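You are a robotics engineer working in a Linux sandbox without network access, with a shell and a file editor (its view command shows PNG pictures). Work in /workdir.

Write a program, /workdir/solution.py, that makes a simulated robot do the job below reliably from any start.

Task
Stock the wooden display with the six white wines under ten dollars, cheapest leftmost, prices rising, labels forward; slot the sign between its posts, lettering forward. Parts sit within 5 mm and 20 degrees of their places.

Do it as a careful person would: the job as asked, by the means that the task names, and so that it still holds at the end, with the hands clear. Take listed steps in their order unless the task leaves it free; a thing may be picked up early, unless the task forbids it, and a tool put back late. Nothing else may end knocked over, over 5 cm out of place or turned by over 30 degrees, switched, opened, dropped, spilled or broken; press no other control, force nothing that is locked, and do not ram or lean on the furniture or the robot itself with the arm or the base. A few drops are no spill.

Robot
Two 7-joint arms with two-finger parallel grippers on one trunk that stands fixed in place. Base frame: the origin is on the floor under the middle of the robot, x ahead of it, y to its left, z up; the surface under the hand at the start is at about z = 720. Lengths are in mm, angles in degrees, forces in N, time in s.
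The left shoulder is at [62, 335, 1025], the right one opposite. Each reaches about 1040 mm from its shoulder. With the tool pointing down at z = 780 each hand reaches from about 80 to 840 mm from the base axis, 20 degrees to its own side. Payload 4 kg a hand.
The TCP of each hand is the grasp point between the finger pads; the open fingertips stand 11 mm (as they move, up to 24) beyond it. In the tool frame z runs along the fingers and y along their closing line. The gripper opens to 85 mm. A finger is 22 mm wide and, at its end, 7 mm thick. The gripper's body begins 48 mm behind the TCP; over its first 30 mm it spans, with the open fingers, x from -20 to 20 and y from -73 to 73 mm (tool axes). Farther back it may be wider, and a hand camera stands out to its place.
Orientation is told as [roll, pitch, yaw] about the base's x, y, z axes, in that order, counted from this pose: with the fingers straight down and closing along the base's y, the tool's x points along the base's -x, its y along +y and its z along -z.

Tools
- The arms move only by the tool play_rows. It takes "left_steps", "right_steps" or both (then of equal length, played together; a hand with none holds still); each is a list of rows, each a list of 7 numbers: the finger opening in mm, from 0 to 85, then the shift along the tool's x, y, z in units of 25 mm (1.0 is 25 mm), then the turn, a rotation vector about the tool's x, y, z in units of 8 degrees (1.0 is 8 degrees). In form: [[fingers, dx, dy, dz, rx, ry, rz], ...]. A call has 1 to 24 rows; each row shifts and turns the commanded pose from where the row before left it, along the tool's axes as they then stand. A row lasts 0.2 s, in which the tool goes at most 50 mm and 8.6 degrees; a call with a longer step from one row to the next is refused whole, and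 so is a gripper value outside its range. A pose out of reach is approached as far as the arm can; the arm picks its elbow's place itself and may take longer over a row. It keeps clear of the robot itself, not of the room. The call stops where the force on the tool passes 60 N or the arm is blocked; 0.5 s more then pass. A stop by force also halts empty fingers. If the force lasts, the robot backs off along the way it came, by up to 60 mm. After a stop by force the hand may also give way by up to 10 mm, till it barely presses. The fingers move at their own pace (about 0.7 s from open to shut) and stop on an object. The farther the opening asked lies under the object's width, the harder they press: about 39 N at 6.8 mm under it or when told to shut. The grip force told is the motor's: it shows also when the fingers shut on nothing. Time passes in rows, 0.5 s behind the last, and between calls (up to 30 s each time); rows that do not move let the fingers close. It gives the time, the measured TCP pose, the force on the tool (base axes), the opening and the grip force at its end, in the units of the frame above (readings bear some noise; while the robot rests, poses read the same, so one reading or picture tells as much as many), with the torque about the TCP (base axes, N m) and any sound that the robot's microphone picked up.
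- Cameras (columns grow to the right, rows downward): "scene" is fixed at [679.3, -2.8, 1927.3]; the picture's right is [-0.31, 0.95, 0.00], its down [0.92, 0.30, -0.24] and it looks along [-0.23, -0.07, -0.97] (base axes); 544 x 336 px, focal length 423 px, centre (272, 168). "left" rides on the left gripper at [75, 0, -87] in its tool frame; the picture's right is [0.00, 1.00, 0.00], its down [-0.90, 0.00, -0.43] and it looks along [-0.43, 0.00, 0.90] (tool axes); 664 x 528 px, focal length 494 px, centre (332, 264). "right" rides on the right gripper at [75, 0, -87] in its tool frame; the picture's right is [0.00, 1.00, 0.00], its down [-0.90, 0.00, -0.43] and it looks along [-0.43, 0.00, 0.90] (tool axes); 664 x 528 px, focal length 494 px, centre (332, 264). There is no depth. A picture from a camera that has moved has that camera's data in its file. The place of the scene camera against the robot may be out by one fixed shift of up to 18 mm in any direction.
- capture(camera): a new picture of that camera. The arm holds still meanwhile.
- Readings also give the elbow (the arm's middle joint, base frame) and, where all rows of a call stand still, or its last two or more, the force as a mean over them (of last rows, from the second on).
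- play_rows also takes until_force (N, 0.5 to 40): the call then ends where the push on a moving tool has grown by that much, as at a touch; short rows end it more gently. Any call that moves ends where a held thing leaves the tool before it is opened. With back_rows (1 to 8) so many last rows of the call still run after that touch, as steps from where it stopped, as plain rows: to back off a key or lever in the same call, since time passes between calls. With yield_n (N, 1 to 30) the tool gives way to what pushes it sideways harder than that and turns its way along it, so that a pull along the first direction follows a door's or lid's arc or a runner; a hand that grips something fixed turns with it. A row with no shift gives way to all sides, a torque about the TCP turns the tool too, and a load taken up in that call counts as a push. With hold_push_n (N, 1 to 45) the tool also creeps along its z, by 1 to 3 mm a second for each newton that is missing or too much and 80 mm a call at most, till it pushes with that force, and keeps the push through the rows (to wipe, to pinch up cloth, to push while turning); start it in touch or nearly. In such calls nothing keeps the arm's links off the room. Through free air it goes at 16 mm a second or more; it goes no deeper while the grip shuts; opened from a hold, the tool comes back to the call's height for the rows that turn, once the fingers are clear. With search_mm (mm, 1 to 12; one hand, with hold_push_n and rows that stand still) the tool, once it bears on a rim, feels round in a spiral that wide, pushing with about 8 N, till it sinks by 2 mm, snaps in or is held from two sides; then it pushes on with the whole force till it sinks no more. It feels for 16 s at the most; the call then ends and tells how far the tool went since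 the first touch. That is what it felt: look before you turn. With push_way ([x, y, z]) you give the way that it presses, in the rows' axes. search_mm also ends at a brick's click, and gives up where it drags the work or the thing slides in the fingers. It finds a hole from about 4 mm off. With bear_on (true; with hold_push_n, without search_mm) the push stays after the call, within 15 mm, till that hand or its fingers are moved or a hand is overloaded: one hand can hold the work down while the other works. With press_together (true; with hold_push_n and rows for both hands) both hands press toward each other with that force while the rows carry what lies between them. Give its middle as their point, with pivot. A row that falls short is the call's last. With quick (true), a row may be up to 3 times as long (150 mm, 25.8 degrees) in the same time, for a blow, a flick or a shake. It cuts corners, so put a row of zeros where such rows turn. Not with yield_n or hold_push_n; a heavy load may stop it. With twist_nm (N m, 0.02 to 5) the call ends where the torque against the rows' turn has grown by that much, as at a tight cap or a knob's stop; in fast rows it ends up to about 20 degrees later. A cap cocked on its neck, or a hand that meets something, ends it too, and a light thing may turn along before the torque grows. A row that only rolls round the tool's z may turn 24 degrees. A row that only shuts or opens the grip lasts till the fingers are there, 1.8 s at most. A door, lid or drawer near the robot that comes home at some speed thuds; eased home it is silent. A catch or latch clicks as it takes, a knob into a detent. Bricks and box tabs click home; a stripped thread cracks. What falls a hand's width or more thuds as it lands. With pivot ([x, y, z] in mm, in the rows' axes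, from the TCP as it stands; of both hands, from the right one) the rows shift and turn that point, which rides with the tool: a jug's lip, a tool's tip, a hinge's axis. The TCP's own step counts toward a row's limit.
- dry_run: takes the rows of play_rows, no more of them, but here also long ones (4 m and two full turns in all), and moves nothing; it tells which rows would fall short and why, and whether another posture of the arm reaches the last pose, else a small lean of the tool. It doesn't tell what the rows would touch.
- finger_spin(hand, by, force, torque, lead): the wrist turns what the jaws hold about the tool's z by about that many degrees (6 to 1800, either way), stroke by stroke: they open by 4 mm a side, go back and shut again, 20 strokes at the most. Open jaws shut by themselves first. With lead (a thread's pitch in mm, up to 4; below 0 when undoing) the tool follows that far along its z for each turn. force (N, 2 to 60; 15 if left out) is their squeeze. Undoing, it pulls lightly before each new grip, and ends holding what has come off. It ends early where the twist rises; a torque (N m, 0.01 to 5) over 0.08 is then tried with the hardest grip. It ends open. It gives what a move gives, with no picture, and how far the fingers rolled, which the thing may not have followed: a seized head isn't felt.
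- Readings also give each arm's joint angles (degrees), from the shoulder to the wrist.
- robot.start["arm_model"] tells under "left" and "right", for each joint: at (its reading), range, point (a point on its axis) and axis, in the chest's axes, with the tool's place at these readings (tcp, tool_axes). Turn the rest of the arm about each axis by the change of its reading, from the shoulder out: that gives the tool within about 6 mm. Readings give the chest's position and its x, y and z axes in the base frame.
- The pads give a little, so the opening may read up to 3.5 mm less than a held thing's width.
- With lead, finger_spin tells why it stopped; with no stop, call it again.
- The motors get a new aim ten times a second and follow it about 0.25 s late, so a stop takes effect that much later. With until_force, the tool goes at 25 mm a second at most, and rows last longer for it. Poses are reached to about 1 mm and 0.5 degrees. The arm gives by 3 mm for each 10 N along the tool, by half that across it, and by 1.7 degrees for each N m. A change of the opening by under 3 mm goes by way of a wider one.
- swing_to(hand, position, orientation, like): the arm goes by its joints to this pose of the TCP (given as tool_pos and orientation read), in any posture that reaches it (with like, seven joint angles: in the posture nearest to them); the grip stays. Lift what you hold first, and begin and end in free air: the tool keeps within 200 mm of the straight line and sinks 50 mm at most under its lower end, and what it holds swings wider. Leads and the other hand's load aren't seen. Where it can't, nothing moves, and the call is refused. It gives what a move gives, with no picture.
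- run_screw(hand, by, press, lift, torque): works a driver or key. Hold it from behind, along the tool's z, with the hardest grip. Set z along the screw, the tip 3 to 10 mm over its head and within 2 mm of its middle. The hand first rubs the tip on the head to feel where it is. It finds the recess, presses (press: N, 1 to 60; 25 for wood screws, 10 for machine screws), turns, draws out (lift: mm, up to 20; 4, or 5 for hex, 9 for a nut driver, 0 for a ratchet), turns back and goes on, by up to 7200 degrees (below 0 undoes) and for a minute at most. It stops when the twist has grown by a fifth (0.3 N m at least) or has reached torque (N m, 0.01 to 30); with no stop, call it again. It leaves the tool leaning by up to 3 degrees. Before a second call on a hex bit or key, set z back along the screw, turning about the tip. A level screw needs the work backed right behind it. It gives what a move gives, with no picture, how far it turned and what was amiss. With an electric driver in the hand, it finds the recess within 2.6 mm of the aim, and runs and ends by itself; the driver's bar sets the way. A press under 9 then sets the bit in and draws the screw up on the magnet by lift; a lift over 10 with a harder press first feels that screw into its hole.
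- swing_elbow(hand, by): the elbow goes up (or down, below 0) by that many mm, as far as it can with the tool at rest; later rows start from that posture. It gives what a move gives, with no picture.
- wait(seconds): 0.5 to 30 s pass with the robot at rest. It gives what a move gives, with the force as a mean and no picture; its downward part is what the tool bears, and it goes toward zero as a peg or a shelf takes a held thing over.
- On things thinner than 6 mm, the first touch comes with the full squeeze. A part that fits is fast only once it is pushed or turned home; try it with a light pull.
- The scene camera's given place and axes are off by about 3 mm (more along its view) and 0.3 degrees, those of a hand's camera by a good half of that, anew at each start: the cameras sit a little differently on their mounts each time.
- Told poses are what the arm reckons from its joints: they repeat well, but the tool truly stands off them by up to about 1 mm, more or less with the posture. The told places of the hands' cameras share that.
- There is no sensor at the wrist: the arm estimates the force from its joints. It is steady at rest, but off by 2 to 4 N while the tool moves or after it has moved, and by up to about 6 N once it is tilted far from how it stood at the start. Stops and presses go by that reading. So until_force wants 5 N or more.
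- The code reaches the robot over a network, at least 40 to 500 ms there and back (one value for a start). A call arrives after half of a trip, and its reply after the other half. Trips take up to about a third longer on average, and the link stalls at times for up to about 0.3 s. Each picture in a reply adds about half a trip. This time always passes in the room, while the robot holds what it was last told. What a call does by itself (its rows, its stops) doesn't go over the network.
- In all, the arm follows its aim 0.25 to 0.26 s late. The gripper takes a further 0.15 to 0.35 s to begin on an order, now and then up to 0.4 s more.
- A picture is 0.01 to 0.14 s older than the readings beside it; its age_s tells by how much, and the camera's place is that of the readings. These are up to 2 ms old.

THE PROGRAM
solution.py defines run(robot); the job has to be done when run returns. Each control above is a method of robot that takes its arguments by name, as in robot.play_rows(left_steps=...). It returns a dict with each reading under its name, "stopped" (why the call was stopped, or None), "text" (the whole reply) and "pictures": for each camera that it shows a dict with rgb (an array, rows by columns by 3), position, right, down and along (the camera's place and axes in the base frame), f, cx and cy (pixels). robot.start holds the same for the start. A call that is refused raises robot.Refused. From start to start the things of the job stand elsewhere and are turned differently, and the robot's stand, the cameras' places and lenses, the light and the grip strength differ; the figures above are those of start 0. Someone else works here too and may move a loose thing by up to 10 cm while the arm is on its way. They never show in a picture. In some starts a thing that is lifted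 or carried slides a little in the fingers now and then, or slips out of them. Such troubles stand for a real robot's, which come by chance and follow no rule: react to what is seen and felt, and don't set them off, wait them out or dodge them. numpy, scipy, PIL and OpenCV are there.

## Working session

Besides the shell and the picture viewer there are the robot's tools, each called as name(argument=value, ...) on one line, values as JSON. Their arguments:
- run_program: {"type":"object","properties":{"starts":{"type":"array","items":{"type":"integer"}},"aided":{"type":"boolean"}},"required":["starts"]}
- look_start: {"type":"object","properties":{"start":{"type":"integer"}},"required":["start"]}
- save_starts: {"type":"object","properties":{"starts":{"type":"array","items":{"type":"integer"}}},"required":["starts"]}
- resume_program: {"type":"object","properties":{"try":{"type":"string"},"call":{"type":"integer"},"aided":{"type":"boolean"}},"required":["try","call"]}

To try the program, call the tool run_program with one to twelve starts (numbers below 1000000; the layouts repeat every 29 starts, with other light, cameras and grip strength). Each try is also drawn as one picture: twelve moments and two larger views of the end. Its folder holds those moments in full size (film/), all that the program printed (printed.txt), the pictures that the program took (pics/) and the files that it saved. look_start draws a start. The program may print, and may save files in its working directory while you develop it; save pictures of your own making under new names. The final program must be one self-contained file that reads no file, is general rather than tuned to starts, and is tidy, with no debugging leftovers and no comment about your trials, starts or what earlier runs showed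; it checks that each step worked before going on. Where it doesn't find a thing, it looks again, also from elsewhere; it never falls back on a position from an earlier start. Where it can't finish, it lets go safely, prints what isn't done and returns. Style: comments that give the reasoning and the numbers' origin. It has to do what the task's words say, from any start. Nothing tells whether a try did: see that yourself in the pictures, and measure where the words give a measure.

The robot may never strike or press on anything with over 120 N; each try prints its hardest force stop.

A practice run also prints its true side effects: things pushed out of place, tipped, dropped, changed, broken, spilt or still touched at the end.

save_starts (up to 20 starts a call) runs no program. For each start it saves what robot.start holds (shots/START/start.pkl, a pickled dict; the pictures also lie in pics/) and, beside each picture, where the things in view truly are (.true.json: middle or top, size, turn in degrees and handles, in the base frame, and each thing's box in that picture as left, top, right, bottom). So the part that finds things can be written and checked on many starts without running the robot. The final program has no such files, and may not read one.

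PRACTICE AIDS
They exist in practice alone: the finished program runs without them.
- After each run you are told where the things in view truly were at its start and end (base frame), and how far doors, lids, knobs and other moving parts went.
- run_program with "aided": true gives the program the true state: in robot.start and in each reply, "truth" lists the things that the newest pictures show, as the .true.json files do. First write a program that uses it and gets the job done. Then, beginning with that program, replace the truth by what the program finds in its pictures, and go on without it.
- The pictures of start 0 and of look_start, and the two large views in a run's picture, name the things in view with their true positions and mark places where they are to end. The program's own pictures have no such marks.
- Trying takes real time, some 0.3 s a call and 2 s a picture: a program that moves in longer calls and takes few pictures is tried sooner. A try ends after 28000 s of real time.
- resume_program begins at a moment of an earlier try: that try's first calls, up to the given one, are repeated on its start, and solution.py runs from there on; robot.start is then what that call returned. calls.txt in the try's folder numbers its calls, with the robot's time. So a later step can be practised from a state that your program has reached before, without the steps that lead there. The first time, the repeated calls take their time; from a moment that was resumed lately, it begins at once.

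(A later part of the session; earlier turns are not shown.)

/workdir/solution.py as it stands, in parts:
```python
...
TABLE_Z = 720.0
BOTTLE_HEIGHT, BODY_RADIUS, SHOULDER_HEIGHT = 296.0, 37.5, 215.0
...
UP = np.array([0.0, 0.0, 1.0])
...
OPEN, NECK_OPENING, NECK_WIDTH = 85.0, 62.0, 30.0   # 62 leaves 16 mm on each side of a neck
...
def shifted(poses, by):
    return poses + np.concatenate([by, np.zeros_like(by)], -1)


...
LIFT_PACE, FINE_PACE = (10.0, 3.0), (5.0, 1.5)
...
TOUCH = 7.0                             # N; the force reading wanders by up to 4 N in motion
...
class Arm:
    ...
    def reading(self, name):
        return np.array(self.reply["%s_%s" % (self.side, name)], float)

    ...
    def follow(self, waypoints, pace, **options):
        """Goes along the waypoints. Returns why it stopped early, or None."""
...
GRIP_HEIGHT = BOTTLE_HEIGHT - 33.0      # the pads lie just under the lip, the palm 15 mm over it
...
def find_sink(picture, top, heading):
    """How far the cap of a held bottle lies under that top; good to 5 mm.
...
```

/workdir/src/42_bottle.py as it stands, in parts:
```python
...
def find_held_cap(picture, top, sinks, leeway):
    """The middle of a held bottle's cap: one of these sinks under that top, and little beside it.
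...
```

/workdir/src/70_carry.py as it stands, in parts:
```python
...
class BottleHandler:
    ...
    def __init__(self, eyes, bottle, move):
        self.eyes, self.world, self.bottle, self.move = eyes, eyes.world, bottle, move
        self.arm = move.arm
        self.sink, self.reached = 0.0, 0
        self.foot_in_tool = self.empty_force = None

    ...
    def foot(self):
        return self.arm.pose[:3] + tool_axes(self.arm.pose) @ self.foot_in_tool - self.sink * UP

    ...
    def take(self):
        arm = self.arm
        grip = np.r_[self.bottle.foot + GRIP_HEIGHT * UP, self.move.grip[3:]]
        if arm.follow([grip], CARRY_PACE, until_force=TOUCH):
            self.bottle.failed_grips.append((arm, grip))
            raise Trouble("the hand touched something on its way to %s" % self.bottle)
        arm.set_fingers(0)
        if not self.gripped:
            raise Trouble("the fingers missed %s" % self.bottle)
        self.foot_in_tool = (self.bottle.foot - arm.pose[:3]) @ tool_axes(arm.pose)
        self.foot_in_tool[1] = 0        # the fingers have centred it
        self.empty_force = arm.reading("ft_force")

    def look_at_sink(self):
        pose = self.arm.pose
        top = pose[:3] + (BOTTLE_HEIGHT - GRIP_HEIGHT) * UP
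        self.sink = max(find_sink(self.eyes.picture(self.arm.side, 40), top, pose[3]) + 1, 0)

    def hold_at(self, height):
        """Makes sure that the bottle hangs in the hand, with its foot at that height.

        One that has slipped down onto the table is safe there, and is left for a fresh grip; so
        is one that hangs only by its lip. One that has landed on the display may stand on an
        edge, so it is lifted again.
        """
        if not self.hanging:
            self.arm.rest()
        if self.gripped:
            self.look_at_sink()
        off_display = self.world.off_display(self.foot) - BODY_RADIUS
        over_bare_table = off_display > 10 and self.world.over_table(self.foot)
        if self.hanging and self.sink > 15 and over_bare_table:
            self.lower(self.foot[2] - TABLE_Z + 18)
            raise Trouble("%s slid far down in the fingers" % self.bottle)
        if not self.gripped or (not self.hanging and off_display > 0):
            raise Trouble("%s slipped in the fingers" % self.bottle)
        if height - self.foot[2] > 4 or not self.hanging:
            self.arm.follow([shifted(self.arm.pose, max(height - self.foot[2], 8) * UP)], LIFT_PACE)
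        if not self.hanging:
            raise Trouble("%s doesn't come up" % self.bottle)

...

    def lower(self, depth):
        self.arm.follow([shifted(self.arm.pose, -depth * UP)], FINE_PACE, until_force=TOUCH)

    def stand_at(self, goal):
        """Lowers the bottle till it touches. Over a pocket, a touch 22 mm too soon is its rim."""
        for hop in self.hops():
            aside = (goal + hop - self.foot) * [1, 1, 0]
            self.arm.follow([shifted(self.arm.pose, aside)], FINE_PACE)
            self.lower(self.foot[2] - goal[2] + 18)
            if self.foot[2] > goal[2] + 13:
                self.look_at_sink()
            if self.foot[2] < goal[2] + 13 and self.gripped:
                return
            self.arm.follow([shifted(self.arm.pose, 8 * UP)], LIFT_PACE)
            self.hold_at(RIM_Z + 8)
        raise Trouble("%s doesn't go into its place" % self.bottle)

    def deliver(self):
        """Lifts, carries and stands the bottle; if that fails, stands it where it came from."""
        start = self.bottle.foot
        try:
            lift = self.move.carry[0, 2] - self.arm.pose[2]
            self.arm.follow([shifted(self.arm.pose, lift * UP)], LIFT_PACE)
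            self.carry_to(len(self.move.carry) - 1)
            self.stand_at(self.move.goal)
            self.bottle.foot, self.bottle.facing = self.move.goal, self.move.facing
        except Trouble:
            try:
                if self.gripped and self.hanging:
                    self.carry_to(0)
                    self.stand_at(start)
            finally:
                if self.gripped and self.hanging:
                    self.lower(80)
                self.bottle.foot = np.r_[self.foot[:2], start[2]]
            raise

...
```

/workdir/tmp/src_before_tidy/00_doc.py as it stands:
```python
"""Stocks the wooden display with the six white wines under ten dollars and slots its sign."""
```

```bash
cd /workdir && python - <<'EOF'
s = open('src/70_carry.py').read()
def rep(a, b):
    global s
    assert s.count(a) == 1, a
    s = s.replace(a, b)
rep("self.foot_in_tool = self.empty_force = None", "self.foot_in_tool = self.cap_in_camera = self.empty_force = None")
rep('''        self.empty_force = arm.reading("ft_force")

    def look_at_sink(self):
        pose = self.arm.pose
        top = pose[:3] + (BOTTLE_HEIGHT - GRIP_HEIGHT) * UP
        self.sink = max(find_sink(self.eyes.picture(self.arm.side, 40), top, pose[3]) + 1, 0)
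''', '''        self.empty_force = arm.reading("ft_force")
        # From so near, a camera's last 3 mm of error matter: so note where it sees the cap now.
        picture = self.eyes.picture(arm.side, NECK_WIDTH + 10)
        cap = find_held_cap(picture, self.foot + BOTTLE_HEIGHT * UP, sinks=[0], leeway=6)
        self.cap_in_camera = (cap - picture.eye) @ picture.axes

    def look_at_sink(self):
        """Good to 5 mm. After 45 mm the lip has left the fingers."""
        picture = self.eyes.picture(self.arm.side, NECK_WIDTH + 10)
        top = picture.eye + picture.axes @ self.cap_in_camera
        cap = find_held_cap(picture, top, sinks=np.arange(-5, 46), leeway=1.5)
        self.sink = max(top[2] - cap[2], 0)
''')
rep("            self.lower(self.foot[2] - TABLE_Z + 18)\n", "            self.lower_onto(TABLE_Z)\n")
rep('''    def lower(self, depth):
        self.arm.follow([shifted(self.arm.pose, -depth * UP)], FINE_PACE, until_force=TOUCH)
''', '''    def lower_onto(self, floor):
        """Till it touches. The aim lies so deep that it does even if the sink was misread."""
        depth = self.foot[2] + self.sink - floor + 18
        self.arm.follow([shifted(self.arm.pose, -depth * UP)], FINE_PACE, until_force=TOUCH)
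''')
rep("            self.lower(self.foot[2] - goal[2] + 18)\n", "            self.lower_onto(goal[2])\n")
rep("                    self.lower(80)\n", "                    self.lower_onto(TABLE_Z)\n")
open('src/70_carry.py', 'w').write(s)
EOF
grep -n "\.lower(\|find_sink" src/*.py dev/simjob.py; awk 'length>100' src/*.py; sh build.sh dev; python -c "import ast;ast.parse(open('solution.py').read())"; python -m pyflakes solution.py 2>&1 | head; cat src/75_slot.py src/50_sign.py src/00_doc.py
```

```text
2227 solution.py
python3.13: No module named pyflakes


# ---------------------------------------------------------------------------------------------
# Handling the sign
# ---------------------------------------------------------------------------------------------

SLOT_PACE, CREEP_PACE = (2.5, 0.4), (0.7, 0.4)  # a stop comes 0.25 s late: by 3 mm and by 1 mm
SLOT_SEARCH = (0, 1.5, -1.5, 3, -3, 4.5, -4.5)  # each try covers the 2 mm of play
PUSH = 12.0                             # N a hand; a line 1 mm off rubs with 7, the pads slip at 28


class SignHandler:
    """Slots the sign with both hands. Held at two points it can't turn between the pads, so the
    hands' poses tell where it is and a touch at its corners is felt; nor does it fall if one hand
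    loses its hold."""

    def __init__(self, eyes, way, grips):
        self.eyes, self.way, self.grips = eyes, way, list(grips)
        self.arms = [grip.arm for grip in grips]
        self.retilted = 0.0

    @property
    def holding(self):
        return [abs(arm.reading("finger_gap") - SIGN_THICKNESS) < 3.5 for arm in self.arms]

    @property
    def place(self):
        """By the turn and shift that best take the hands from their grips to where they are."""
        def marks(poses):
            axes = np.swapaxes(tool_axes(np.array(poses)), 1, 2)
            points = np.array(poses)[:, None, :3] + 20 * np.hstack([axes, -axes])
            return points.mean((0, 1)), (points - points.mean((0, 1))).reshape(-1, 3)

        then, before = marks([grip.pose for grip in self.grips])
        now, after = marks([arm.pose for arm in self.arms])
        turn, start = Rotation.align_vectors(after, before)[0].as_matrix(), self.grips[0].place
        return sign_place(now + turn @ (start[:3] - then), turn @ sign_axes(start))

    @property
    def corners(self):
        """The lower corners, right and left."""
        place = self.place
        return place[:3] + np.outer([-1, 1], sign_axes(place)[:, 1]) * SIGN_LENGTH / 2

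    def set_fingers(self, opening):
        for arm in self.arms:
            arm.opening = opening
        play({arm: [arm.pose, arm.pose] for arm in self.arms})

    def move(self, places, pace, **options):
        """Takes the sign through these places. Returns why it stopped early, or None.

        In each call the hands make one and the same rigid move from where they are, so that no
        strain builds up between them.
        """
        while len(places):
            here = self.place
            places = densify(np.vstack([here, places]), *pace)[1:]
            ways = {arm: SignGrip(arm, arm.pose, here).poses_at(places) for arm in self.arms}
            count = min(arm.rows_in_one_call(poses) for arm, poses in ways.items())
            stopped = play({arm: poses[:count] for arm, poses in ways.items()}, **options)
            if stopped:
                return stopped
            places = places[count:]
            for arm in self.arms if pace == CARRY_PACE else []:
                arm.raise_strayed_elbow()
        return None

    def check_hold(self):
        if not all(self.holding):
            for arm in self.arms:
                arm.rest()
        if not all(self.holding):
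            raise Trouble("the sign slipped out of the fingers")

    def carry(self, place):
        for _ in range(3):
            stopped = self.move([place], CARRY_PACE)
            self.check_hold()
            if not stopped:
                return
        raise Trouble("the sign didn't get to the posts: %s" % stopped)

    def feel(self, places, pace):
        """Goes until it touches. Returns how deep the right and the left corner then are."""
        self.move(places, pace, until_force=PUSH)
        self.check_hold()
        return POST_TOP_Z - self.corners[:, 2]

    def retilt(self, by):
        """One hand after the other takes a new grip at the same point."""
        for k, arm in enumerate(self.arms if by else []):
            self.check_hold()
            pose = arm.pose + [0, 0, 0, 0, by, 0]
            arm.set_fingers(SIGN_THICKNESS + 12)
            arm.follow([pose], CARRY_PACE)
            arm.set_fingers(0)
            self.grips[k] = self.grips[k].tilted(by)
        self.retilted += by

    def enter_right(self):
        """Finds the right slot with the lower corner, then its end. Returns where they are."""
        way = self.way
        for back in SLOT_SEARCH:
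            self.feel([way.over_posts(back)], FINE_PACE)
            entry = way.place([back, back], ENTRY_OUT, ENTRY_DEPTH, ENTRY_PITCH)
            if self.feel([entry], SLOT_PACE)[0] > ENTRY_DEPTH / 2:
                past_end = way.place([back, back], SLOT_END + 5, ENTRY_DEPTH, ENTRY_PITCH)
                self.feel([past_end], CREEP_PACE)
                return back, way.line_of(self.corners)[2] - 1
            self.move([way.over_posts(back)], FINE_PACE)
        raise Trouble("the sign's right corner doesn't find its slot")

    def enter_left(self, right_back, out):
        """With the right corner at its slot's end, the left one can only miss across its slot."""
        for back in SLOT_SEARCH[:5]:
            backs = [right_back, right_back + back]
            raised = self.way.place(backs, out, ENTRY_DEPTH, ENTRY_PITCH)
            lowered = self.way.place(backs, out, ENTRY_DEPTH, 0)
            self.feel([raised], SLOT_PACE)
            if self.feel([lowered], SLOT_PACE)[1] > ENTRY_DEPTH / 2:
                return backs
            self.move([raised], SLOT_PACE)
        raise Trouble("the sign's left corner doesn't find its slot")

    def insert(self):
        """Corner by corner, since a level sign would have to hit both slots within 1 mm."""
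        right_back, out = self.enter_right()
        line = aimed = np.r_[self.enter_left(right_back, out), out]
        for _ in range(6):
            down = self.way.down(line[:2], line[2])
            depths = self.feel(down[down[:, 2] < max(self.place[2], SLOT_FLOOR_Z)], SLOT_PACE)
            if depths.min() > SLOT_DEPTH - 2.5:
                return
            # It rubs: the slots hold it off the line that the arms aim at, so the aim must follow.
            # Rows move the aim by as much as their goal lies from where the sign is.
            found = self.way.line_of(self.corners)
            line, aimed = found + (found - aimed), found
        raise Trouble("the sign sticks in its slots")

    def draw_out(self):
        """Straight up, and from the posts' tops on into the lean."""
        rise = POST_TOP_Z + ENTRY_DEPTH - self.corners[:, 2].min()
        line = self.way.line_of(self.corners)
        places = self.way.down(line[:2], line[2])[::-1]
        places = [*places[places[:, 2] > self.place[2]], self.way.over_posts()]
        if rise > 2:
            self.move(places, FINE_PACE)

    def slot(self):
        self.carry(self.way.lifted)
        self.carry(self.way.before_caps)
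        self.retilt(self.way.retilt)
        self.carry(self.way.before_posts)
        for tries_left in (2, 1, 0):
            try:
                return self.insert()
            except Trouble:
                self.draw_out()
                if not (tries_left and all(self.holding)):
                    self.move([self.way.before_posts], FINE_PACE)
                    raise

    def put_back(self):
        """From anywhere on its way to the posts, into its stand."""
        way = self.way
        if self.place[2] > way.lifted[2] + 10:
            self.move([way.before_caps], CARRY_PACE)
            self.retilt(-self.retilted)
        self.move([way.lifted, way.over_stand(35)], CARRY_PACE)
        for back in SLOT_SEARCH:
            self.move([way.over_stand(35, back)], FINE_PACE)
            self.move([way.over_stand(-2, back)], FINE_PACE, until_force=PUSH)
            if self.place[2] < way.stand.origin[2] + 8:
                return

    def take(self):
        self.eyes.check_unmoved()
        self.eyes.check_sign_from_above()
        for grip in self.grips:
            if grip.arm.follow([grip.pose], CARRY_PACE, until_force=TOUCH):
                raise Trouble("a hand touched something on its way to the sign")
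        self.set_fingers(0)
        if not all(self.holding):
            raise Trouble("the fingers missed the sign")

    def run(self):
        """False if a hand finds no way to its grip."""
        if not all(grip.arm.go_before(grip.pose, OPEN) for grip in self.grips):
            return False
        try:
            self.take()
            self.slot()
        except Trouble:
            try:
                if any(self.holding):
                    self.put_back()
            finally:
                self.set_fingers(OPEN)
                for arm in self.arms:
                    arm.follow([backed_off(arm.pose, APPROACH)], CARRY_PACE)
            raise
        self.set_fingers(OPEN)
        self.draw_out()                 # the open hands go back the way that they came
        return True


# ---------------------------------------------------------------------------------------------
# Planning the sign's move. Its place is the middle of its lower edge and three turns in degrees:
# about the upright, about its length (the lean) and in its own plane (the pitch).
# ---------------------------------------------------------------------------------------------

SIGN_GRIP = SIGN_HEIGHT - 12.0          # the pads lie on the board, the tilted palm just over it
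SLOT_DEPTH = POST_TOP_Z - SLOT_FLOOR_Z
SLOT_END = 171.0                        # from the display's middle; the board has 1 mm of play
ENTRY_OUT = SLOT_END - 6.5              # the middle of the slot's opening, which is 13 mm long
ENTRY_PITCH, ENTRY_DEPTH = 2.7, 8.0     # one corner is that deep while the other is as far above


def sign_place(middle, axes):
    return np.r_[middle, Rotation.from_matrix(axes).as_euler("ZYX", degrees=True)]


def sign_axes(places):
    """Its back, its left and its up as the columns of a matrix, for each place."""
    return Rotation.from_euler("ZYX", places[..., 3:], degrees=True).as_matrix()


@dataclass
class SignGrip:
    """A hand on the sign: the tool's pose while the sign has that place."""
    arm: Arm
    pose: np.ndarray
    place: np.ndarray

    def poses_at(self, places):
        turns = sign_axes(places) @ sign_axes(self.place).T
        positions = places[..., :3] + turns @ (self.pose - self.place)[:3]
        return pose_from_axes(positions, turns @ tool_axes(self.pose))

    def tilted(self, by):
        return SignGrip(self.arm, self.pose + [0, 0, 0, 0, by, 0], self.place)


@dataclass
class SignWay:
    """The sign's way from its stand into the slots, with its right corner first.

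    The posts are high and far, at the end of the arms' reach. It helps to lean the sign toward
    the robot there, and more so to take steeper grips on the way.
    """
    stand: Frame
    display: Frame
    lean: float
    retilt: float

    def slant(self, depth):
        """The lean in radians, and how far it sets the lower edge back. In the slots it may take
        1.2 of the 2 mm of play, half of that on each side."""
        slant = min(np.radians(self.lean), 1.2 / max(depth, 1))
        return slant, slant * max(depth, 0) / 2

    def line_of(self, corners):
        """The two backs and the out, as place() takes them, of a sign with these lower corners."""
        back, left = self.display.local(corners)
        return np.r_[back - POST_BACK - self.slant(POST_TOP_Z - corners[0, 2])[1], -left[0]]

    def place(self, backs, out, depth, pitch):
        """With the right and the left lower corner that far behind the slots' line, the right one
        that far out and that deep under the posts' tops, and the left end raised by the pitch."""
        slant, set_back = self.slant(depth)
        corner = self.display.at(POST_BACK + backs[0] + set_back, -out)
        yaw = self.display.yaw + np.degrees((backs[0] - backs[1]) / SIGN_LENGTH)
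        place = np.r_[corner[:2], POST_TOP_Z - depth, yaw, -np.degrees(slant), pitch]
        return shifted(place, SIGN_LENGTH / 2 * sign_axes(place)[:, 1])

    def over_stand(self, height, back=0.0):
        return sign_place(self.stand.at(back, 0, height), self.stand.axes)

    @property
    def lifted(self):
        return self.over_stand(130)

    @property
    def before_caps(self):
        """45 mm higher than the caps in the display, and 90 mm in front of them."""
        depth = POST_TOP_Z - (POCKET_FLOOR_Z + BOTTLE_HEIGHT + 45)
        return self.place([-POST_BACK - 90] * 2, SIGN_LENGTH / 2, depth, 0)

    def over_posts(self, back=0.0):
        return self.place([back, back], ENTRY_OUT, -ENTRY_DEPTH, ENTRY_PITCH)

    @property
    def before_posts(self):
        return self.over_posts(-45)

    def down(self, backs=(0, 0), out=SIGN_LENGTH / 2):
        """From just inside both slots to a little under their floors."""
        depths = np.geomspace(ENTRY_DEPTH, SLOT_DEPTH + 3, 6)
        return np.array([self.place(backs, out, depth, 0) for depth in depths])


def sign_grips(arm, way):
    """(worth, grip) of the free grips of the top edge.

    Up to 120 mm from the middle, the pads of one hand can bear the sign alone. The fingers must
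    lie in its plane. They are tilted along it, away from the arm's side: the more so, the lower
    the wrist stays at the posts, and the more it is twisted at the stand.
    """
    first = densify([way.over_stand(0), way.lifted, way.before_caps], 25, 5)
    second = densify([way.before_caps, way.before_posts, way.over_posts()], 25, 5)
    second = np.vstack([second, way.down()])
    obstacles, found = arm.obstacles(way.stand, arm.other.home()), []
    for out, tilt in itertools.product(np.arange(-40, 121, 20), np.arange(0.0, 46.0, 3.0)):
        point = way.stand.at(0, arm.outward * out, SIGN_GRIP)
        grip = SignGrip(arm, make_pose(point, way.stand.yaw - 90 * arm.outward, tilt), first[0])
        poses = np.vstack([backed_off(grip.pose, APPROACH), grip.poses_at(first),
                           grip.tilted(way.retilt).poses_at(second)])
        room, ease = arm.margins(poses, obstacles, OPEN)
        if room.min() > 8:
            found.append((min(ease.min(), 8) + min(room.min(), 30) / 5 - tilt / 50, grip))
    return found


def sign_plans(world, arms):
    """(way, grips) for both hands, the best first. The worse of the two grips counts the most. A
    lean costs play in the slots, and a change of grips leaves the sign to one hand for a while."""
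    found = []
    for lean, retilt in ((0, 0), (3, 0), (6, 0), (9, 0), (0, 21), (6, 21)):
        way = SignWay(world.sign, world.display, lean, retilt)
        lefts, rights = (sign_grips(arm, way) for arm in arms)
        right_poses = np.array([right.pose for _, right in rights])
        for left_worth, left in lefts if rights else []:
            rooms = arms[1].margins(right_poses, arms[1].obstacles(world.sign, left.pose), OPEN)[0]
            for right_worth, right in itertools.compress(rights, rooms > 8):
                worse, better = sorted([left_worth, right_worth])
                found.append((worse + better / 4 - 0.7 * lean - retilt / 2, way, [left, right]))
    return [plan[1:] for plan in sorted(found, key=lambda plan: -plan[0])]
"""Stocks the wooden display with the six white wines under ten dollars and slots its sign.

1. Survey. Both hand cameras look over the table. The pockets' rims give the display, the caps give
   the bottles, the tags' strings give the way that each label faces and the shoulders' colour tells
   white from red. The same pictures calibrate the cameras' mounts.
2. Prices. Each white wine's tag is read from close by; a bottle that hides its tag is turned first.
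3. Bottles. Each is gripped under its lip, carried low along a planned way while it is turned, and
   lowered into its pocket by touch. Left and forward are as seen from the display's front.
4. Sign. After another survey has found all six in place, both hands lift the sign and feel it into
   its slots, corner by corner. A last picture checks that it sits home with its lettering forward.

A step that fails raises Trouble: the hands put down what they hold, the table is surveyed anew and
the job goes on from what is seen then. Lengths are in mm and angles in degrees, in the base frame.
"""
```

run_program(starts=[758545,594844,30454,1021,47,412873,867301,129054,935512,271828,654321,488119], aided=true)

```text
start 758545: the program ran to its end; ended at 661 s after 383 calls; force stops 0; side effects: none; picture: runs/047_start758545/film.png
truly, at the start (base frame, mm): pinot gris bottle middle [368.0, 424.0, 868.0], turned 117.0 degrees; riesling bottle middle [791.0, -324.0, 868.0], turned -116.0 degrees; chenin blanc bottle middle [599.0, -513.0, 868.0], turned -42.0 degrees; chardonnay bottle middle [471.0, 260.0, 868.0], turned -45.0 degrees; sauvignon blanc bottle middle [738.0, 289.0, 868.0], turned 54.0 degrees; viognier bottle middle [389.0, -450.0, 868.0], turned -89.0 degrees; chalkboard sign middle [365.0, -85.0, 773.0], turned -90.0 degrees; merlot bottle middle [339.0, 293.0, 868.0], turned -76.0 degrees; muscadet bottle middle [339.0, -333.0, 868.0], turned -114.0 degrees; semillon bottle middle [530.0, 402.0, 868.0], turned -60.0 degrees
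truly, at the end (base frame, mm): pinot gris bottle middle [568.0, 139.0, 886.0], turned -89.0 degrees; riesling bottle middle [570.0, 50.0, 886.0], turned -89.0 degrees; chenin blanc bottle middle [570.0, -40.0, 886.0], turned -90.0 degrees; chardonnay bottle middle [571.0, -129.0, 886.0], turned -88.0 degrees; sauvignon blanc bottle middle [571.0, -220.0, 886.0], turned -88.0 degrees; viognier bottle middle [570.0, -310.0, 886.0], turned -90.0 degrees; chalkboard sign middle [650.0, -86.0, 1093.0], turned -90.0 degrees; merlot bottle middle [339.0, 293.0, 868.0], turned -76.0 degrees; semillon bottle middle [530.0, 402.0, 868.0], turned -60.0 degrees; gamay bottle middle [340.0, -591.0, 868.0], turned -130.0 degrees; muscadet bottle middle [339.0, -333.0, 868.0], turned -114.0 degrees
Done: from the left $5.99, $6.99, $7.49, $8.49, $8.99, $9.79, and the sign is up.

start 594844: the program ran to its end; ended at 680 s after 359 calls; force stops 0; side effects: none; picture: runs/047_start594844/film.png
truly, at the start (base frame, mm): pinot gris bottle middle [294.0, 676.0, 868.0], turned -83.0 degrees; riesling bottle middle [560.0, -151.0, 868.0], turned -167.0 degrees; chenin blanc bottle middle [740.0, -123.0, 868.0], turned -66.0 degrees; chardonnay bottle middle [422.0, 211.0, 868.0], turned -12.0 degrees; sauvignon blanc bottle middle [537.0, 527.0, 868.0], turned -165.0 degrees; viognier bottle middle [420.0, -303.0, 868.0], turned -111.0 degrees; chalkboard sign middle [315.0, 165.0, 773.0], turned -90.0 degrees; merlot bottle middle [289.0, 543.0, 868.0], turned -76.0 degrees; muscadet bottle middle [289.0, -83.0, 868.0], turned -114.0 degrees; semillon bottle middle [480.0, 652.0, 868.0], turned -60.0 degrees
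truly, at the end (base frame, mm): pinot gris bottle middle [517.0, 390.0, 886.0], turned -89.0 degrees; riesling bottle middle [517.0, 299.0, 886.0], turned -89.0 degrees; chenin blanc bottle middle [518.0, 211.0, 886.0], turned -92.0 degrees; chardonnay bottle middle [519.0, 122.0, 886.0], turned -90.0 degrees; sauvignon blanc bottle middle [517.0, 31.0, 886.0], turned -89.0 degrees; viognier bottle middle [519.0, -60.0, 886.0], turned -91.0 degrees; chalkboard sign middle [601.0, 164.0, 1092.0], turned -90.0 degrees; semillon bottle middle [480.0, 652.0, 868.0], turned -60.0 degrees; merlot bottle middle [289.0, 543.0, 868.0], turned -76.0 degrees
Done: from the left $5.99, $6.99, $7.49, $8.49, $8.99, $9.79, and the sign is up.

start 30454: the program ran to its end; ended at 760 s after 405 calls; force stops 0; side effects: none; picture: runs/047_start30454/film.png
truly, at the start (base frame, mm): pinot gris bottle middle [354.0, 493.0, 868.0], turned -164.0 degrees; riesling bottle middle [797.0, -410.0, 868.0], turned 39.0 degrees; chenin blanc bottle middle [567.0, -480.0, 868.0], turned 55.0 degrees; chardonnay bottle middle [718.0, 321.0, 868.0], turned -90.0 degrees; sauvignon blanc bottle middle [465.0, 153.0, 868.0], turned 117.0 degrees; viognier bottle middle [453.0, -399.0, 868.0], turned 0.0 degrees; chalkboard sign middle [365.0, -35.0, 773.0], turned -90.0 degrees; muscadet bottle middle [339.0, -283.0, 868.0], turned -114.0 degrees; merlot bottle middle [339.0, 344.0, 868.0], turned -76.0 degrees; semillon bottle middle [530.0, 452.0, 868.0], turned -60.0 degrees
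truly, at the end (base frame, mm): pinot gris bottle middle [570.0, 189.0, 886.0], turned -87.0 degrees; riesling bottle middle [569.0, 99.0, 886.0], turned -89.0 degrees; chenin blanc bottle middle [570.0, 10.0, 886.0], turned -91.0 degrees; chardonnay bottle middle [570.0, -81.0, 886.0], turned -88.0 degrees; sauvignon blanc bottle middle [569.0, -171.0, 886.0], turned -89.0 degrees; viognier bottle middle [570.0, -261.0, 886.0], turned -88.0 degrees; chalkboard sign middle [650.0, -36.0, 1093.0], turned -90.0 degrees; merlot bottle middle [339.0, 344.0, 868.0], turned -76.0 degrees; semillon bottle middle [530.0, 452.0, 868.0], turned -60.0 degrees; gamay bottle middle [340.0, -541.0, 868.0], turned -130.0 degrees
Done: from the left $5.99, $6.99, $7.49, $8.49, $8.99, $9.79, and the sign is up.

start 1021: the program ran to its end; ended at 619 s after 356 calls; force stops 0; side effects: none; picture: runs/047_start1021/film.png
truly, at the start (base frame, mm): pinot gris bottle middle [412.0, 408.0, 868.0], turned 88.0 degrees; riesling bottle middle [481.0, -221.0, 868.0], turned -4.0 degrees; chenin blanc bottle middle [746.0, -237.0, 868.0], turned 104.0 degrees; chardonnay bottle middle [438.0, 156.0, 868.0], turned -12.0 degrees; sauvignon blanc bottle middle [736.0, 276.0, 868.0], turned -139.0 degrees; viognier bottle middle [639.0, -443.0, 868.0], turned -142.0 degrees; chalkboard sign middle [365.0, -85.0, 773.0], turned -90.0 degrees; merlot bottle middle [339.0, 293.0, 868.0], turned -76.0 degrees; semillon bottle middle [530.0, 402.0, 868.0], turned -60.0 degrees; muscadet bottle middle [339.0, -333.0, 868.0], turned -114.0 degrees
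truly, at the end (base frame, mm): pinot gris bottle middle [569.0, 140.0, 886.0], turned -89.0 degrees; riesling bottle middle [570.0, 50.0, 886.0], turned -89.0 degrees; chenin blanc bottle middle [568.0, -39.0, 886.0], turned -90.0 degrees; chardonnay bottle middle [568.0, -130.0, 886.0], turned -90.0 degrees; sauvignon blanc bottle middle [568.0, -221.0, 886.0], turned -92.0 degrees; viognier bottle middle [569.0, -311.0, 886.0], turned -90.0 degrees; chalkboard sign middle [651.0, -86.0, 1092.0], turned -90.0 degrees; semillon bottle middle [530.0, 402.0, 868.0], turned -60.0 degrees; merlot bottle middle [339.0, 293.0, 868.0], turned -76.0 degrees; gamay bottle middle [340.0, -591.0, 868.0], turned -130.0 degrees
Done: from the left $5.99, $6.99, $7.49, $8.49, $8.99, $9.79, and the sign is up.

start 47: the program ran to its end; ended at 706 s after 384 calls; force stops 0; side effects: none; picture: runs/047_start47/film.png
truly, at the start (base frame, mm): pinot gris bottle middle [442.0, 383.0, 868.0], turned -79.0 degrees; riesling bottle middle [581.0, -320.0, 868.0], turned -74.0 degrees; chenin blanc bottle middle [410.0, -351.0, 868.0], turned 178.0 degrees; chardonnay bottle middle [382.0, 147.0, 868.0], turned -90.0 degrees; sauvignon blanc bottle middle [393.0, 273.0, 868.0], turned -7.0 degrees; viognier bottle middle [290.0, -312.0, 868.0], turned -120.0 degrees; chalkboard sign middle [315.0, 65.0, 773.0], turned -90.0 degrees; muscadet bottle middle [289.0, -183.0, 868.0], turned -114.0 degrees
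truly, at the end (base frame, mm): pinot gris bottle middle [521.0, 291.0, 886.0], turned -91.0 degrees; riesling bottle middle [519.0, 201.0, 886.0], turned -87.0 degrees; chenin blanc bottle middle [520.0, 109.0, 886.0], turned -90.0 degrees; chardonnay bottle middle [521.0, 20.0, 886.0], turned -89.0 degrees; sauvignon blanc bottle middle [518.0, -72.0, 886.0], turned -89.0 degrees; viognier bottle middle [520.0, -160.0, 886.0], turned -89.0 degrees; chalkboard sign middle [600.0, 64.0, 1093.0], turned -90.0 degrees; semillon bottle middle [480.0, 552.0, 868.0], turned -60.0 degrees; merlot bottle middle [289.0, 443.0, 868.0], turned -76.0 degrees
Trouble: the bottle for $6.99 at (587, -319) slipped in the fingers.
Done: from the left $5.99, $6.99, $7.49, $8.49, $8.99, $9.79, and the sign is up.

start 412873: the program ran to its end; ended at 743 s after 344 calls; force stops 0; side effects: none; picture: runs/047_start412873/film.png
truly, at the start (base frame, mm): pinot gris bottle middle [494.0, 363.0, 868.0], turned -147.0 degrees; riesling bottle middle [707.0, -99.0, 868.0], turned 16.0 degrees; chenin blanc bottle middle [569.0, -493.0, 868.0], turned -171.0 degrees; chardonnay bottle middle [317.0, 275.0, 868.0], turned 80.0 degrees; sauvignon blanc bottle middle [484.0, 207.0, 868.0], turned 156.0 degrees; viognier bottle middle [472.0, -365.0, 868.0], turned 46.0 degrees; chalkboard sign middle [365.0, 15.0, 773.0], turned -90.0 degrees; merlot bottle middle [339.0, 393.0, 868.0], turned -76.0 degrees; muscadet bottle middle [339.0, -233.0, 868.0], turned -114.0 degrees; semillon bottle middle [530.0, 502.0, 868.0], turned -60.0 degrees
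truly, at the end (base frame, mm): pinot gris bottle middle [570.0, 242.0, 886.0], turned -91.0 degrees; riesling bottle middle [567.0, 151.0, 886.0], turned -93.0 degrees; chenin blanc bottle middle [570.0, 61.0, 886.0], turned -88.0 degrees; chardonnay bottle middle [567.0, -29.0, 886.0], turned -92.0 degrees; sauvignon blanc bottle middle [570.0, -118.0, 886.0], turned -87.0 degrees; viognier bottle middle [570.0, -208.0, 886.0], turned -90.0 degrees; chalkboard sign middle [650.0, 14.0, 1093.0], turned -90.0 degrees; merlot bottle middle [339.0, 393.0, 868.0], turned -76.0 degrees; semillon bottle middle [530.0, 502.0, 868.0], turned -60.0 degrees; gamay bottle middle [340.0, -491.0, 868.0], turned -130.0 degrees
Done: from the left $5.99, $6.99, $7.49, $8.49, $8.99, $9.79, and the sign is up.

start 867301: the program ran to its end; ended at 755 s after 374 calls; force stops 0; side effects: none; picture: runs/047_start867301/film.png
truly, at the start (base frame, mm): pinot gris bottle middle [287.0, 212.0, 868.0], turned 63.0 degrees; riesling bottle middle [672.0, -177.0, 868.0], turned 64.0 degrees; chenin blanc bottle middle [464.0, -378.0, 868.0], turned 147.0 degrees; chardonnay bottle middle [472.0, 322.0, 868.0], turned 16.0 degrees; sauvignon blanc bottle middle [677.0, 289.0, 868.0], turned 33.0 degrees; viognier bottle middle [426.0, -526.0, 868.0], turned -61.0 degrees; chalkboard sign middle [315.0, -35.0, 773.0], turned -90.0 degrees; merlot bottle middle [289.0, 343.0, 868.0], turned -76.0 degrees; semillon bottle middle [480.0, 452.0, 868.0], turned -60.0 degrees; muscadet bottle middle [289.0, -283.0, 868.0], turned -114.0 degrees
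truly, at the end (base frame, mm): pinot gris bottle middle [519.0, 190.0, 886.0], turned -93.0 degrees; riesling bottle middle [519.0, 100.0, 886.0], turned -90.0 degrees; chenin blanc bottle middle [520.0, 10.0, 886.0], turned -90.0 degrees; chardonnay bottle middle [519.0, -80.0, 886.0], turned -88.0 degrees; sauvignon blanc bottle middle [519.0, -171.0, 886.0], turned -92.0 degrees; viognier bottle middle [521.0, -259.0, 886.0], turned -92.0 degrees; chalkboard sign middle [600.0, -36.0, 1092.0], turned -90.0 degrees; semillon bottle middle [480.0, 452.0, 868.0], turned -60.0 degrees; merlot bottle middle [289.0, 343.0, 868.0], turned -76.0 degrees
Done: from the left $5.99, $6.99, $7.49, $8.49, $8.99, $9.79, and the sign is up.

start 129054: the program ran to its end; ended at 860 s after 432 calls; force stops 0; side effects: none; picture: runs/047_start129054/film.png
truly, at the start (base frame, mm): pinot gris bottle middle [354.0, 493.0, 868.0], turned -164.0 degrees; riesling bottle middle [797.0, -410.0, 868.0], turned 39.0 degrees; chenin blanc bottle middle [567.0, -480.0, 868.0], turned 55.0 degrees; chardonnay bottle middle [718.0, 321.0, 868.0], turned -90.0 degrees; sauvignon blanc bottle middle [465.0, 153.0, 868.0], turned 117.0 degrees; viognier bottle middle [453.0, -399.0, 868.0], turned 0.0 degrees; chalkboard sign middle [365.0, -35.0, 773.0], turned -90.0 degrees; muscadet bottle middle [339.0, -283.0, 868.0], turned -114.0 degrees; merlot bottle middle [339.0, 343.0, 868.0], turned -76.0 degrees
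truly, at the end (base frame, mm): pinot gris bottle middle [569.0, 189.0, 886.0], turned -92.0 degrees; riesling bottle middle [568.0, 98.0, 886.0], turned -90.0 degrees; chenin blanc bottle middle [567.0, 9.0, 886.0], turned -92.0 degrees; chardonnay bottle middle [570.0, -81.0, 886.0], turned -89.0 degrees; sauvignon blanc bottle middle [568.0, -172.0, 886.0], turned -90.0 degrees; viognier bottle middle [569.0, -262.0, 886.0], turned -88.0 degrees; chalkboard sign middle [651.0, -35.0, 1092.0], turned -90.0 degrees; merlot bottle middle [339.0, 343.0, 868.0], turned -76.0 degrees; semillon bottle middle [530.0, 452.0, 868.0], turned -60.0 degrees; gamay bottle middle [340.0, -541.0, 868.0], turned -130.0 degrees
Trouble: the bottle for $8.49 at (723, 320) slipped in the fingers.
Done: from the left $5.99, $6.99, $7.49, $8.49, $8.99, $9.79, and the sign is up.

start 935512: the program ran to its end; ended at 930 s after 525 calls; force stops 0; side effects: none; picture: runs/047_start935512/film.png
truly, at the start (base frame, mm): pinot gris bottle middle [400.0, 453.0, 868.0], turned 83.0 degrees; riesling bottle middle [688.0, -434.0, 868.0], turned 23.0 degrees; chenin blanc bottle middle [470.0, -454.0, 868.0], turned -79.0 degrees; chardonnay bottle middle [447.0, 19.0, 868.0], turned -24.0 degrees; sauvignon blanc bottle middle [680.0, 353.0, 868.0], turned 170.0 degrees; viognier bottle middle [345.0, -427.0, 868.0], turned -90.0 degrees; chalkboard sign middle [365.0, -35.0, 773.0], turned -90.0 degrees; muscadet bottle middle [339.0, -283.0, 868.0], turned -114.0 degrees; merlot bottle middle [339.0, 343.0, 868.0], turned -76.0 degrees
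truly, at the end (base frame, mm): pinot gris bottle middle [568.0, 189.0, 886.0], turned -88.0 degrees; riesling bottle middle [570.0, 99.0, 886.0], turned -89.0 degrees; chenin blanc bottle middle [569.0, 9.0, 886.0], turned -89.0 degrees; chardonnay bottle middle [569.0, -81.0, 886.0], turned -89.0 degrees; sauvignon blanc bottle middle [570.0, -168.0, 886.0], turned -88.0 degrees; viognier bottle middle [570.0, -260.0, 886.0], turned -91.0 degrees; chalkboard sign middle [649.0, -36.0, 1093.0], turned -90.0 degrees; merlot bottle middle [339.0, 343.0, 868.0], turned -76.0 degrees; semillon bottle middle [530.0, 452.0, 868.0], turned -60.0 degrees; gamay bottle middle [340.0, -541.0, 868.0], turned -130.0 degrees
Trouble: the bottle for $9.79 at (351, -427) slipped in the fingers.
Trouble: the bottle for $7.49 at (476, -453) slipped in the fingers.
Trouble: the bottle for $7.49 at (473, -452) slipped in the fingers.
Done: from the left $5.99, $6.99, $7.49, $8.49, $8.99, $9.79, and the sign is up.

start 271828: the program ran to its end; ended at 624 s after 318 calls; force stops 0; side effects: none; picture: runs/047_start271828/film.png
truly, at the start (base frame, mm): pinot gris bottle middle [419.0, 297.0, 868.0], turned 78.0 degrees; riesling bottle middle [485.0, -340.0, 868.0], turned -154.0 degrees; chenin blanc bottle middle [793.0, -336.0, 868.0], turned -94.0 degrees; chardonnay bottle middle [452.0, 125.0, 868.0], turned 118.0 degrees; sauvignon blanc bottle middle [683.0, 386.0, 868.0], turned 24.0 degrees; viognier bottle middle [343.0, -311.0, 868.0], turned -12.0 degrees; chalkboard sign middle [365.0, 65.0, 773.0], turned -90.0 degrees; muscadet bottle middle [339.0, -183.0, 868.0], turned -114.0 degrees; merlot bottle middle [339.0, 444.0,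 868.0], turned -76.0 degrees
truly, at the end (base frame, mm): pinot gris bottle middle [569.0, 292.0, 886.0], turned -90.0 degrees; riesling bottle middle [569.0, 201.0, 886.0], turned -90.0 degrees; chenin blanc bottle middle [569.0, 111.0, 886.0], turned -90.0 degrees; chardonnay bottle middle [570.0, 22.0, 886.0], turned -89.0 degrees; sauvignon blanc bottle middle [569.0, -69.0, 886.0], turned -90.0 degrees; viognier bottle middle [567.0, -158.0, 886.0], turned -90.0 degrees; chalkboard sign middle [650.0, 64.0, 1093.0], turned -90.0 degrees; merlot bottle middle [339.0, 444.0, 868.0], turned -76.0 degrees; semillon bottle middle [530.0, 552.0, 868.0], turned -60.0 degrees; gamay bottle middle [340.0, -441.0, 868.0], turned -130.0 degrees
Done: from the left $5.99, $6.99, $7.49, $8.49, $8.99, $9.79, and the sign is up.

start 654321: the program ran to its end; ended at 654 s after 348 calls; force stops 0; side effects: none; picture: runs/047_start654321/film.png
truly, at the start (base frame, mm): pinot gris bottle middle [361.0, 560.0, 868.0], turned 8.0 degrees; riesling bottle middle [717.0, -354.0, 868.0], turned 132.0 degrees; chenin blanc bottle middle [591.0, -424.0, 868.0], turned 171.0 degrees; chardonnay bottle middle [476.0, 411.0, 868.0], turned -162.0 degrees; sauvignon blanc bottle middle [719.0, 157.0, 868.0], turned 135.0 degrees; viognier bottle middle [480.0, -250.0, 868.0], turned 133.0 degrees; chalkboard sign middle [365.0, 65.0, 773.0], turned -90.0 degrees; muscadet bottle middle [339.0, -183.0, 868.0], turned -114.0 degrees; merlot bottle middle [339.0, 444.0, 868.0], turned -76.0 degrees; gamay bottle middle [340.0, -441.0, 868.0], turned -130.0 degrees
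truly, at the end (base frame, mm): pinot gris bottle middle [570.0, 291.0, 886.0], turned -90.0 degrees; riesling bottle middle [568.0, 199.0, 886.0], turned -86.0 degrees; chenin blanc bottle middle [568.0, 110.0, 886.0], turned -88.0 degrees; chardonnay bottle middle [569.0, 20.0, 886.0], turned -91.0 degrees; sauvignon blanc bottle middle [569.0, -70.0, 886.0], turned -89.0 degrees; viognier bottle middle [568.0, -160.0, 886.0], turned -91.0 degrees; chalkboard sign middle [651.0, 64.0, 1092.0], turned -90.0 degrees; merlot bottle middle [339.0, 444.0, 868.0], turned -76.0 degrees; semillon bottle middle [530.0, 552.0, 868.0], turned -60.0 degrees; gamay bottle middle [340.0, -441.0, 868.0], turned -130.0 degrees
Done: from the left $5.99, $6.99, $7.49, $8.49, $8.99, $9.79, and the sign is up.

start 488119: the program ran to its end; ended at 632 s after 374 calls; force stops 0; side effects: none; picture: runs/047_start488119/film.png
truly, at the start (base frame, mm): pinot gris bottle middle [378.0, 428.0, 868.0], turned -105.0 degrees; riesling bottle middle [607.0, -477.0, 868.0], turned 22.0 degrees; chenin blanc bottle middle [581.0, -606.0, 868.0], turned 139.0 degrees; chardonnay bottle middle [485.0, 28.0, 868.0], turned 133.0 degrees; sauvignon blanc bottle middle [717.0, 315.0, 868.0], turned 92.0 degrees; viognier bottle middle [326.0, -459.0, 868.0], turned 125.0 degrees; chalkboard sign middle [365.0, -85.0, 773.0], turned -90.0 degrees; muscadet bottle middle [339.0, -333.0, 868.0], turned -114.0 degrees; merlot bottle middle [339.0, 293.0, 868.0], turned -76.0 degrees
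truly, at the end (base frame, mm): pinot gris bottle middle [571.0, 140.0, 886.0], turned -91.0 degrees; riesling bottle middle [570.0, 51.0, 886.0], turned -90.0 degrees; chenin blanc bottle middle [570.0, -39.0, 886.0], turned -89.0 degrees; chardonnay bottle middle [568.0, -131.0, 886.0], turned -89.0 degrees; sauvignon blanc bottle middle [570.0, -218.0, 886.0], turned -92.0 degrees; viognier bottle middle [570.0, -312.0, 886.0], turned -89.0 degrees; chalkboard sign middle [650.0, -86.0, 1093.0], turned -90.0 degrees; semillon bottle middle [530.0, 402.0, 868.0], turned -60.0 degrees; merlot bottle middle [339.0, 293.0, 868.0], turned -76.0 degrees; gamay bottle middle [340.0, -591.0, 868.0], turned -130.0 degrees
Done: from the left $5.99, $6.99, $7.49, $8.49, $8.99, $9.79, and the sign is up.
```

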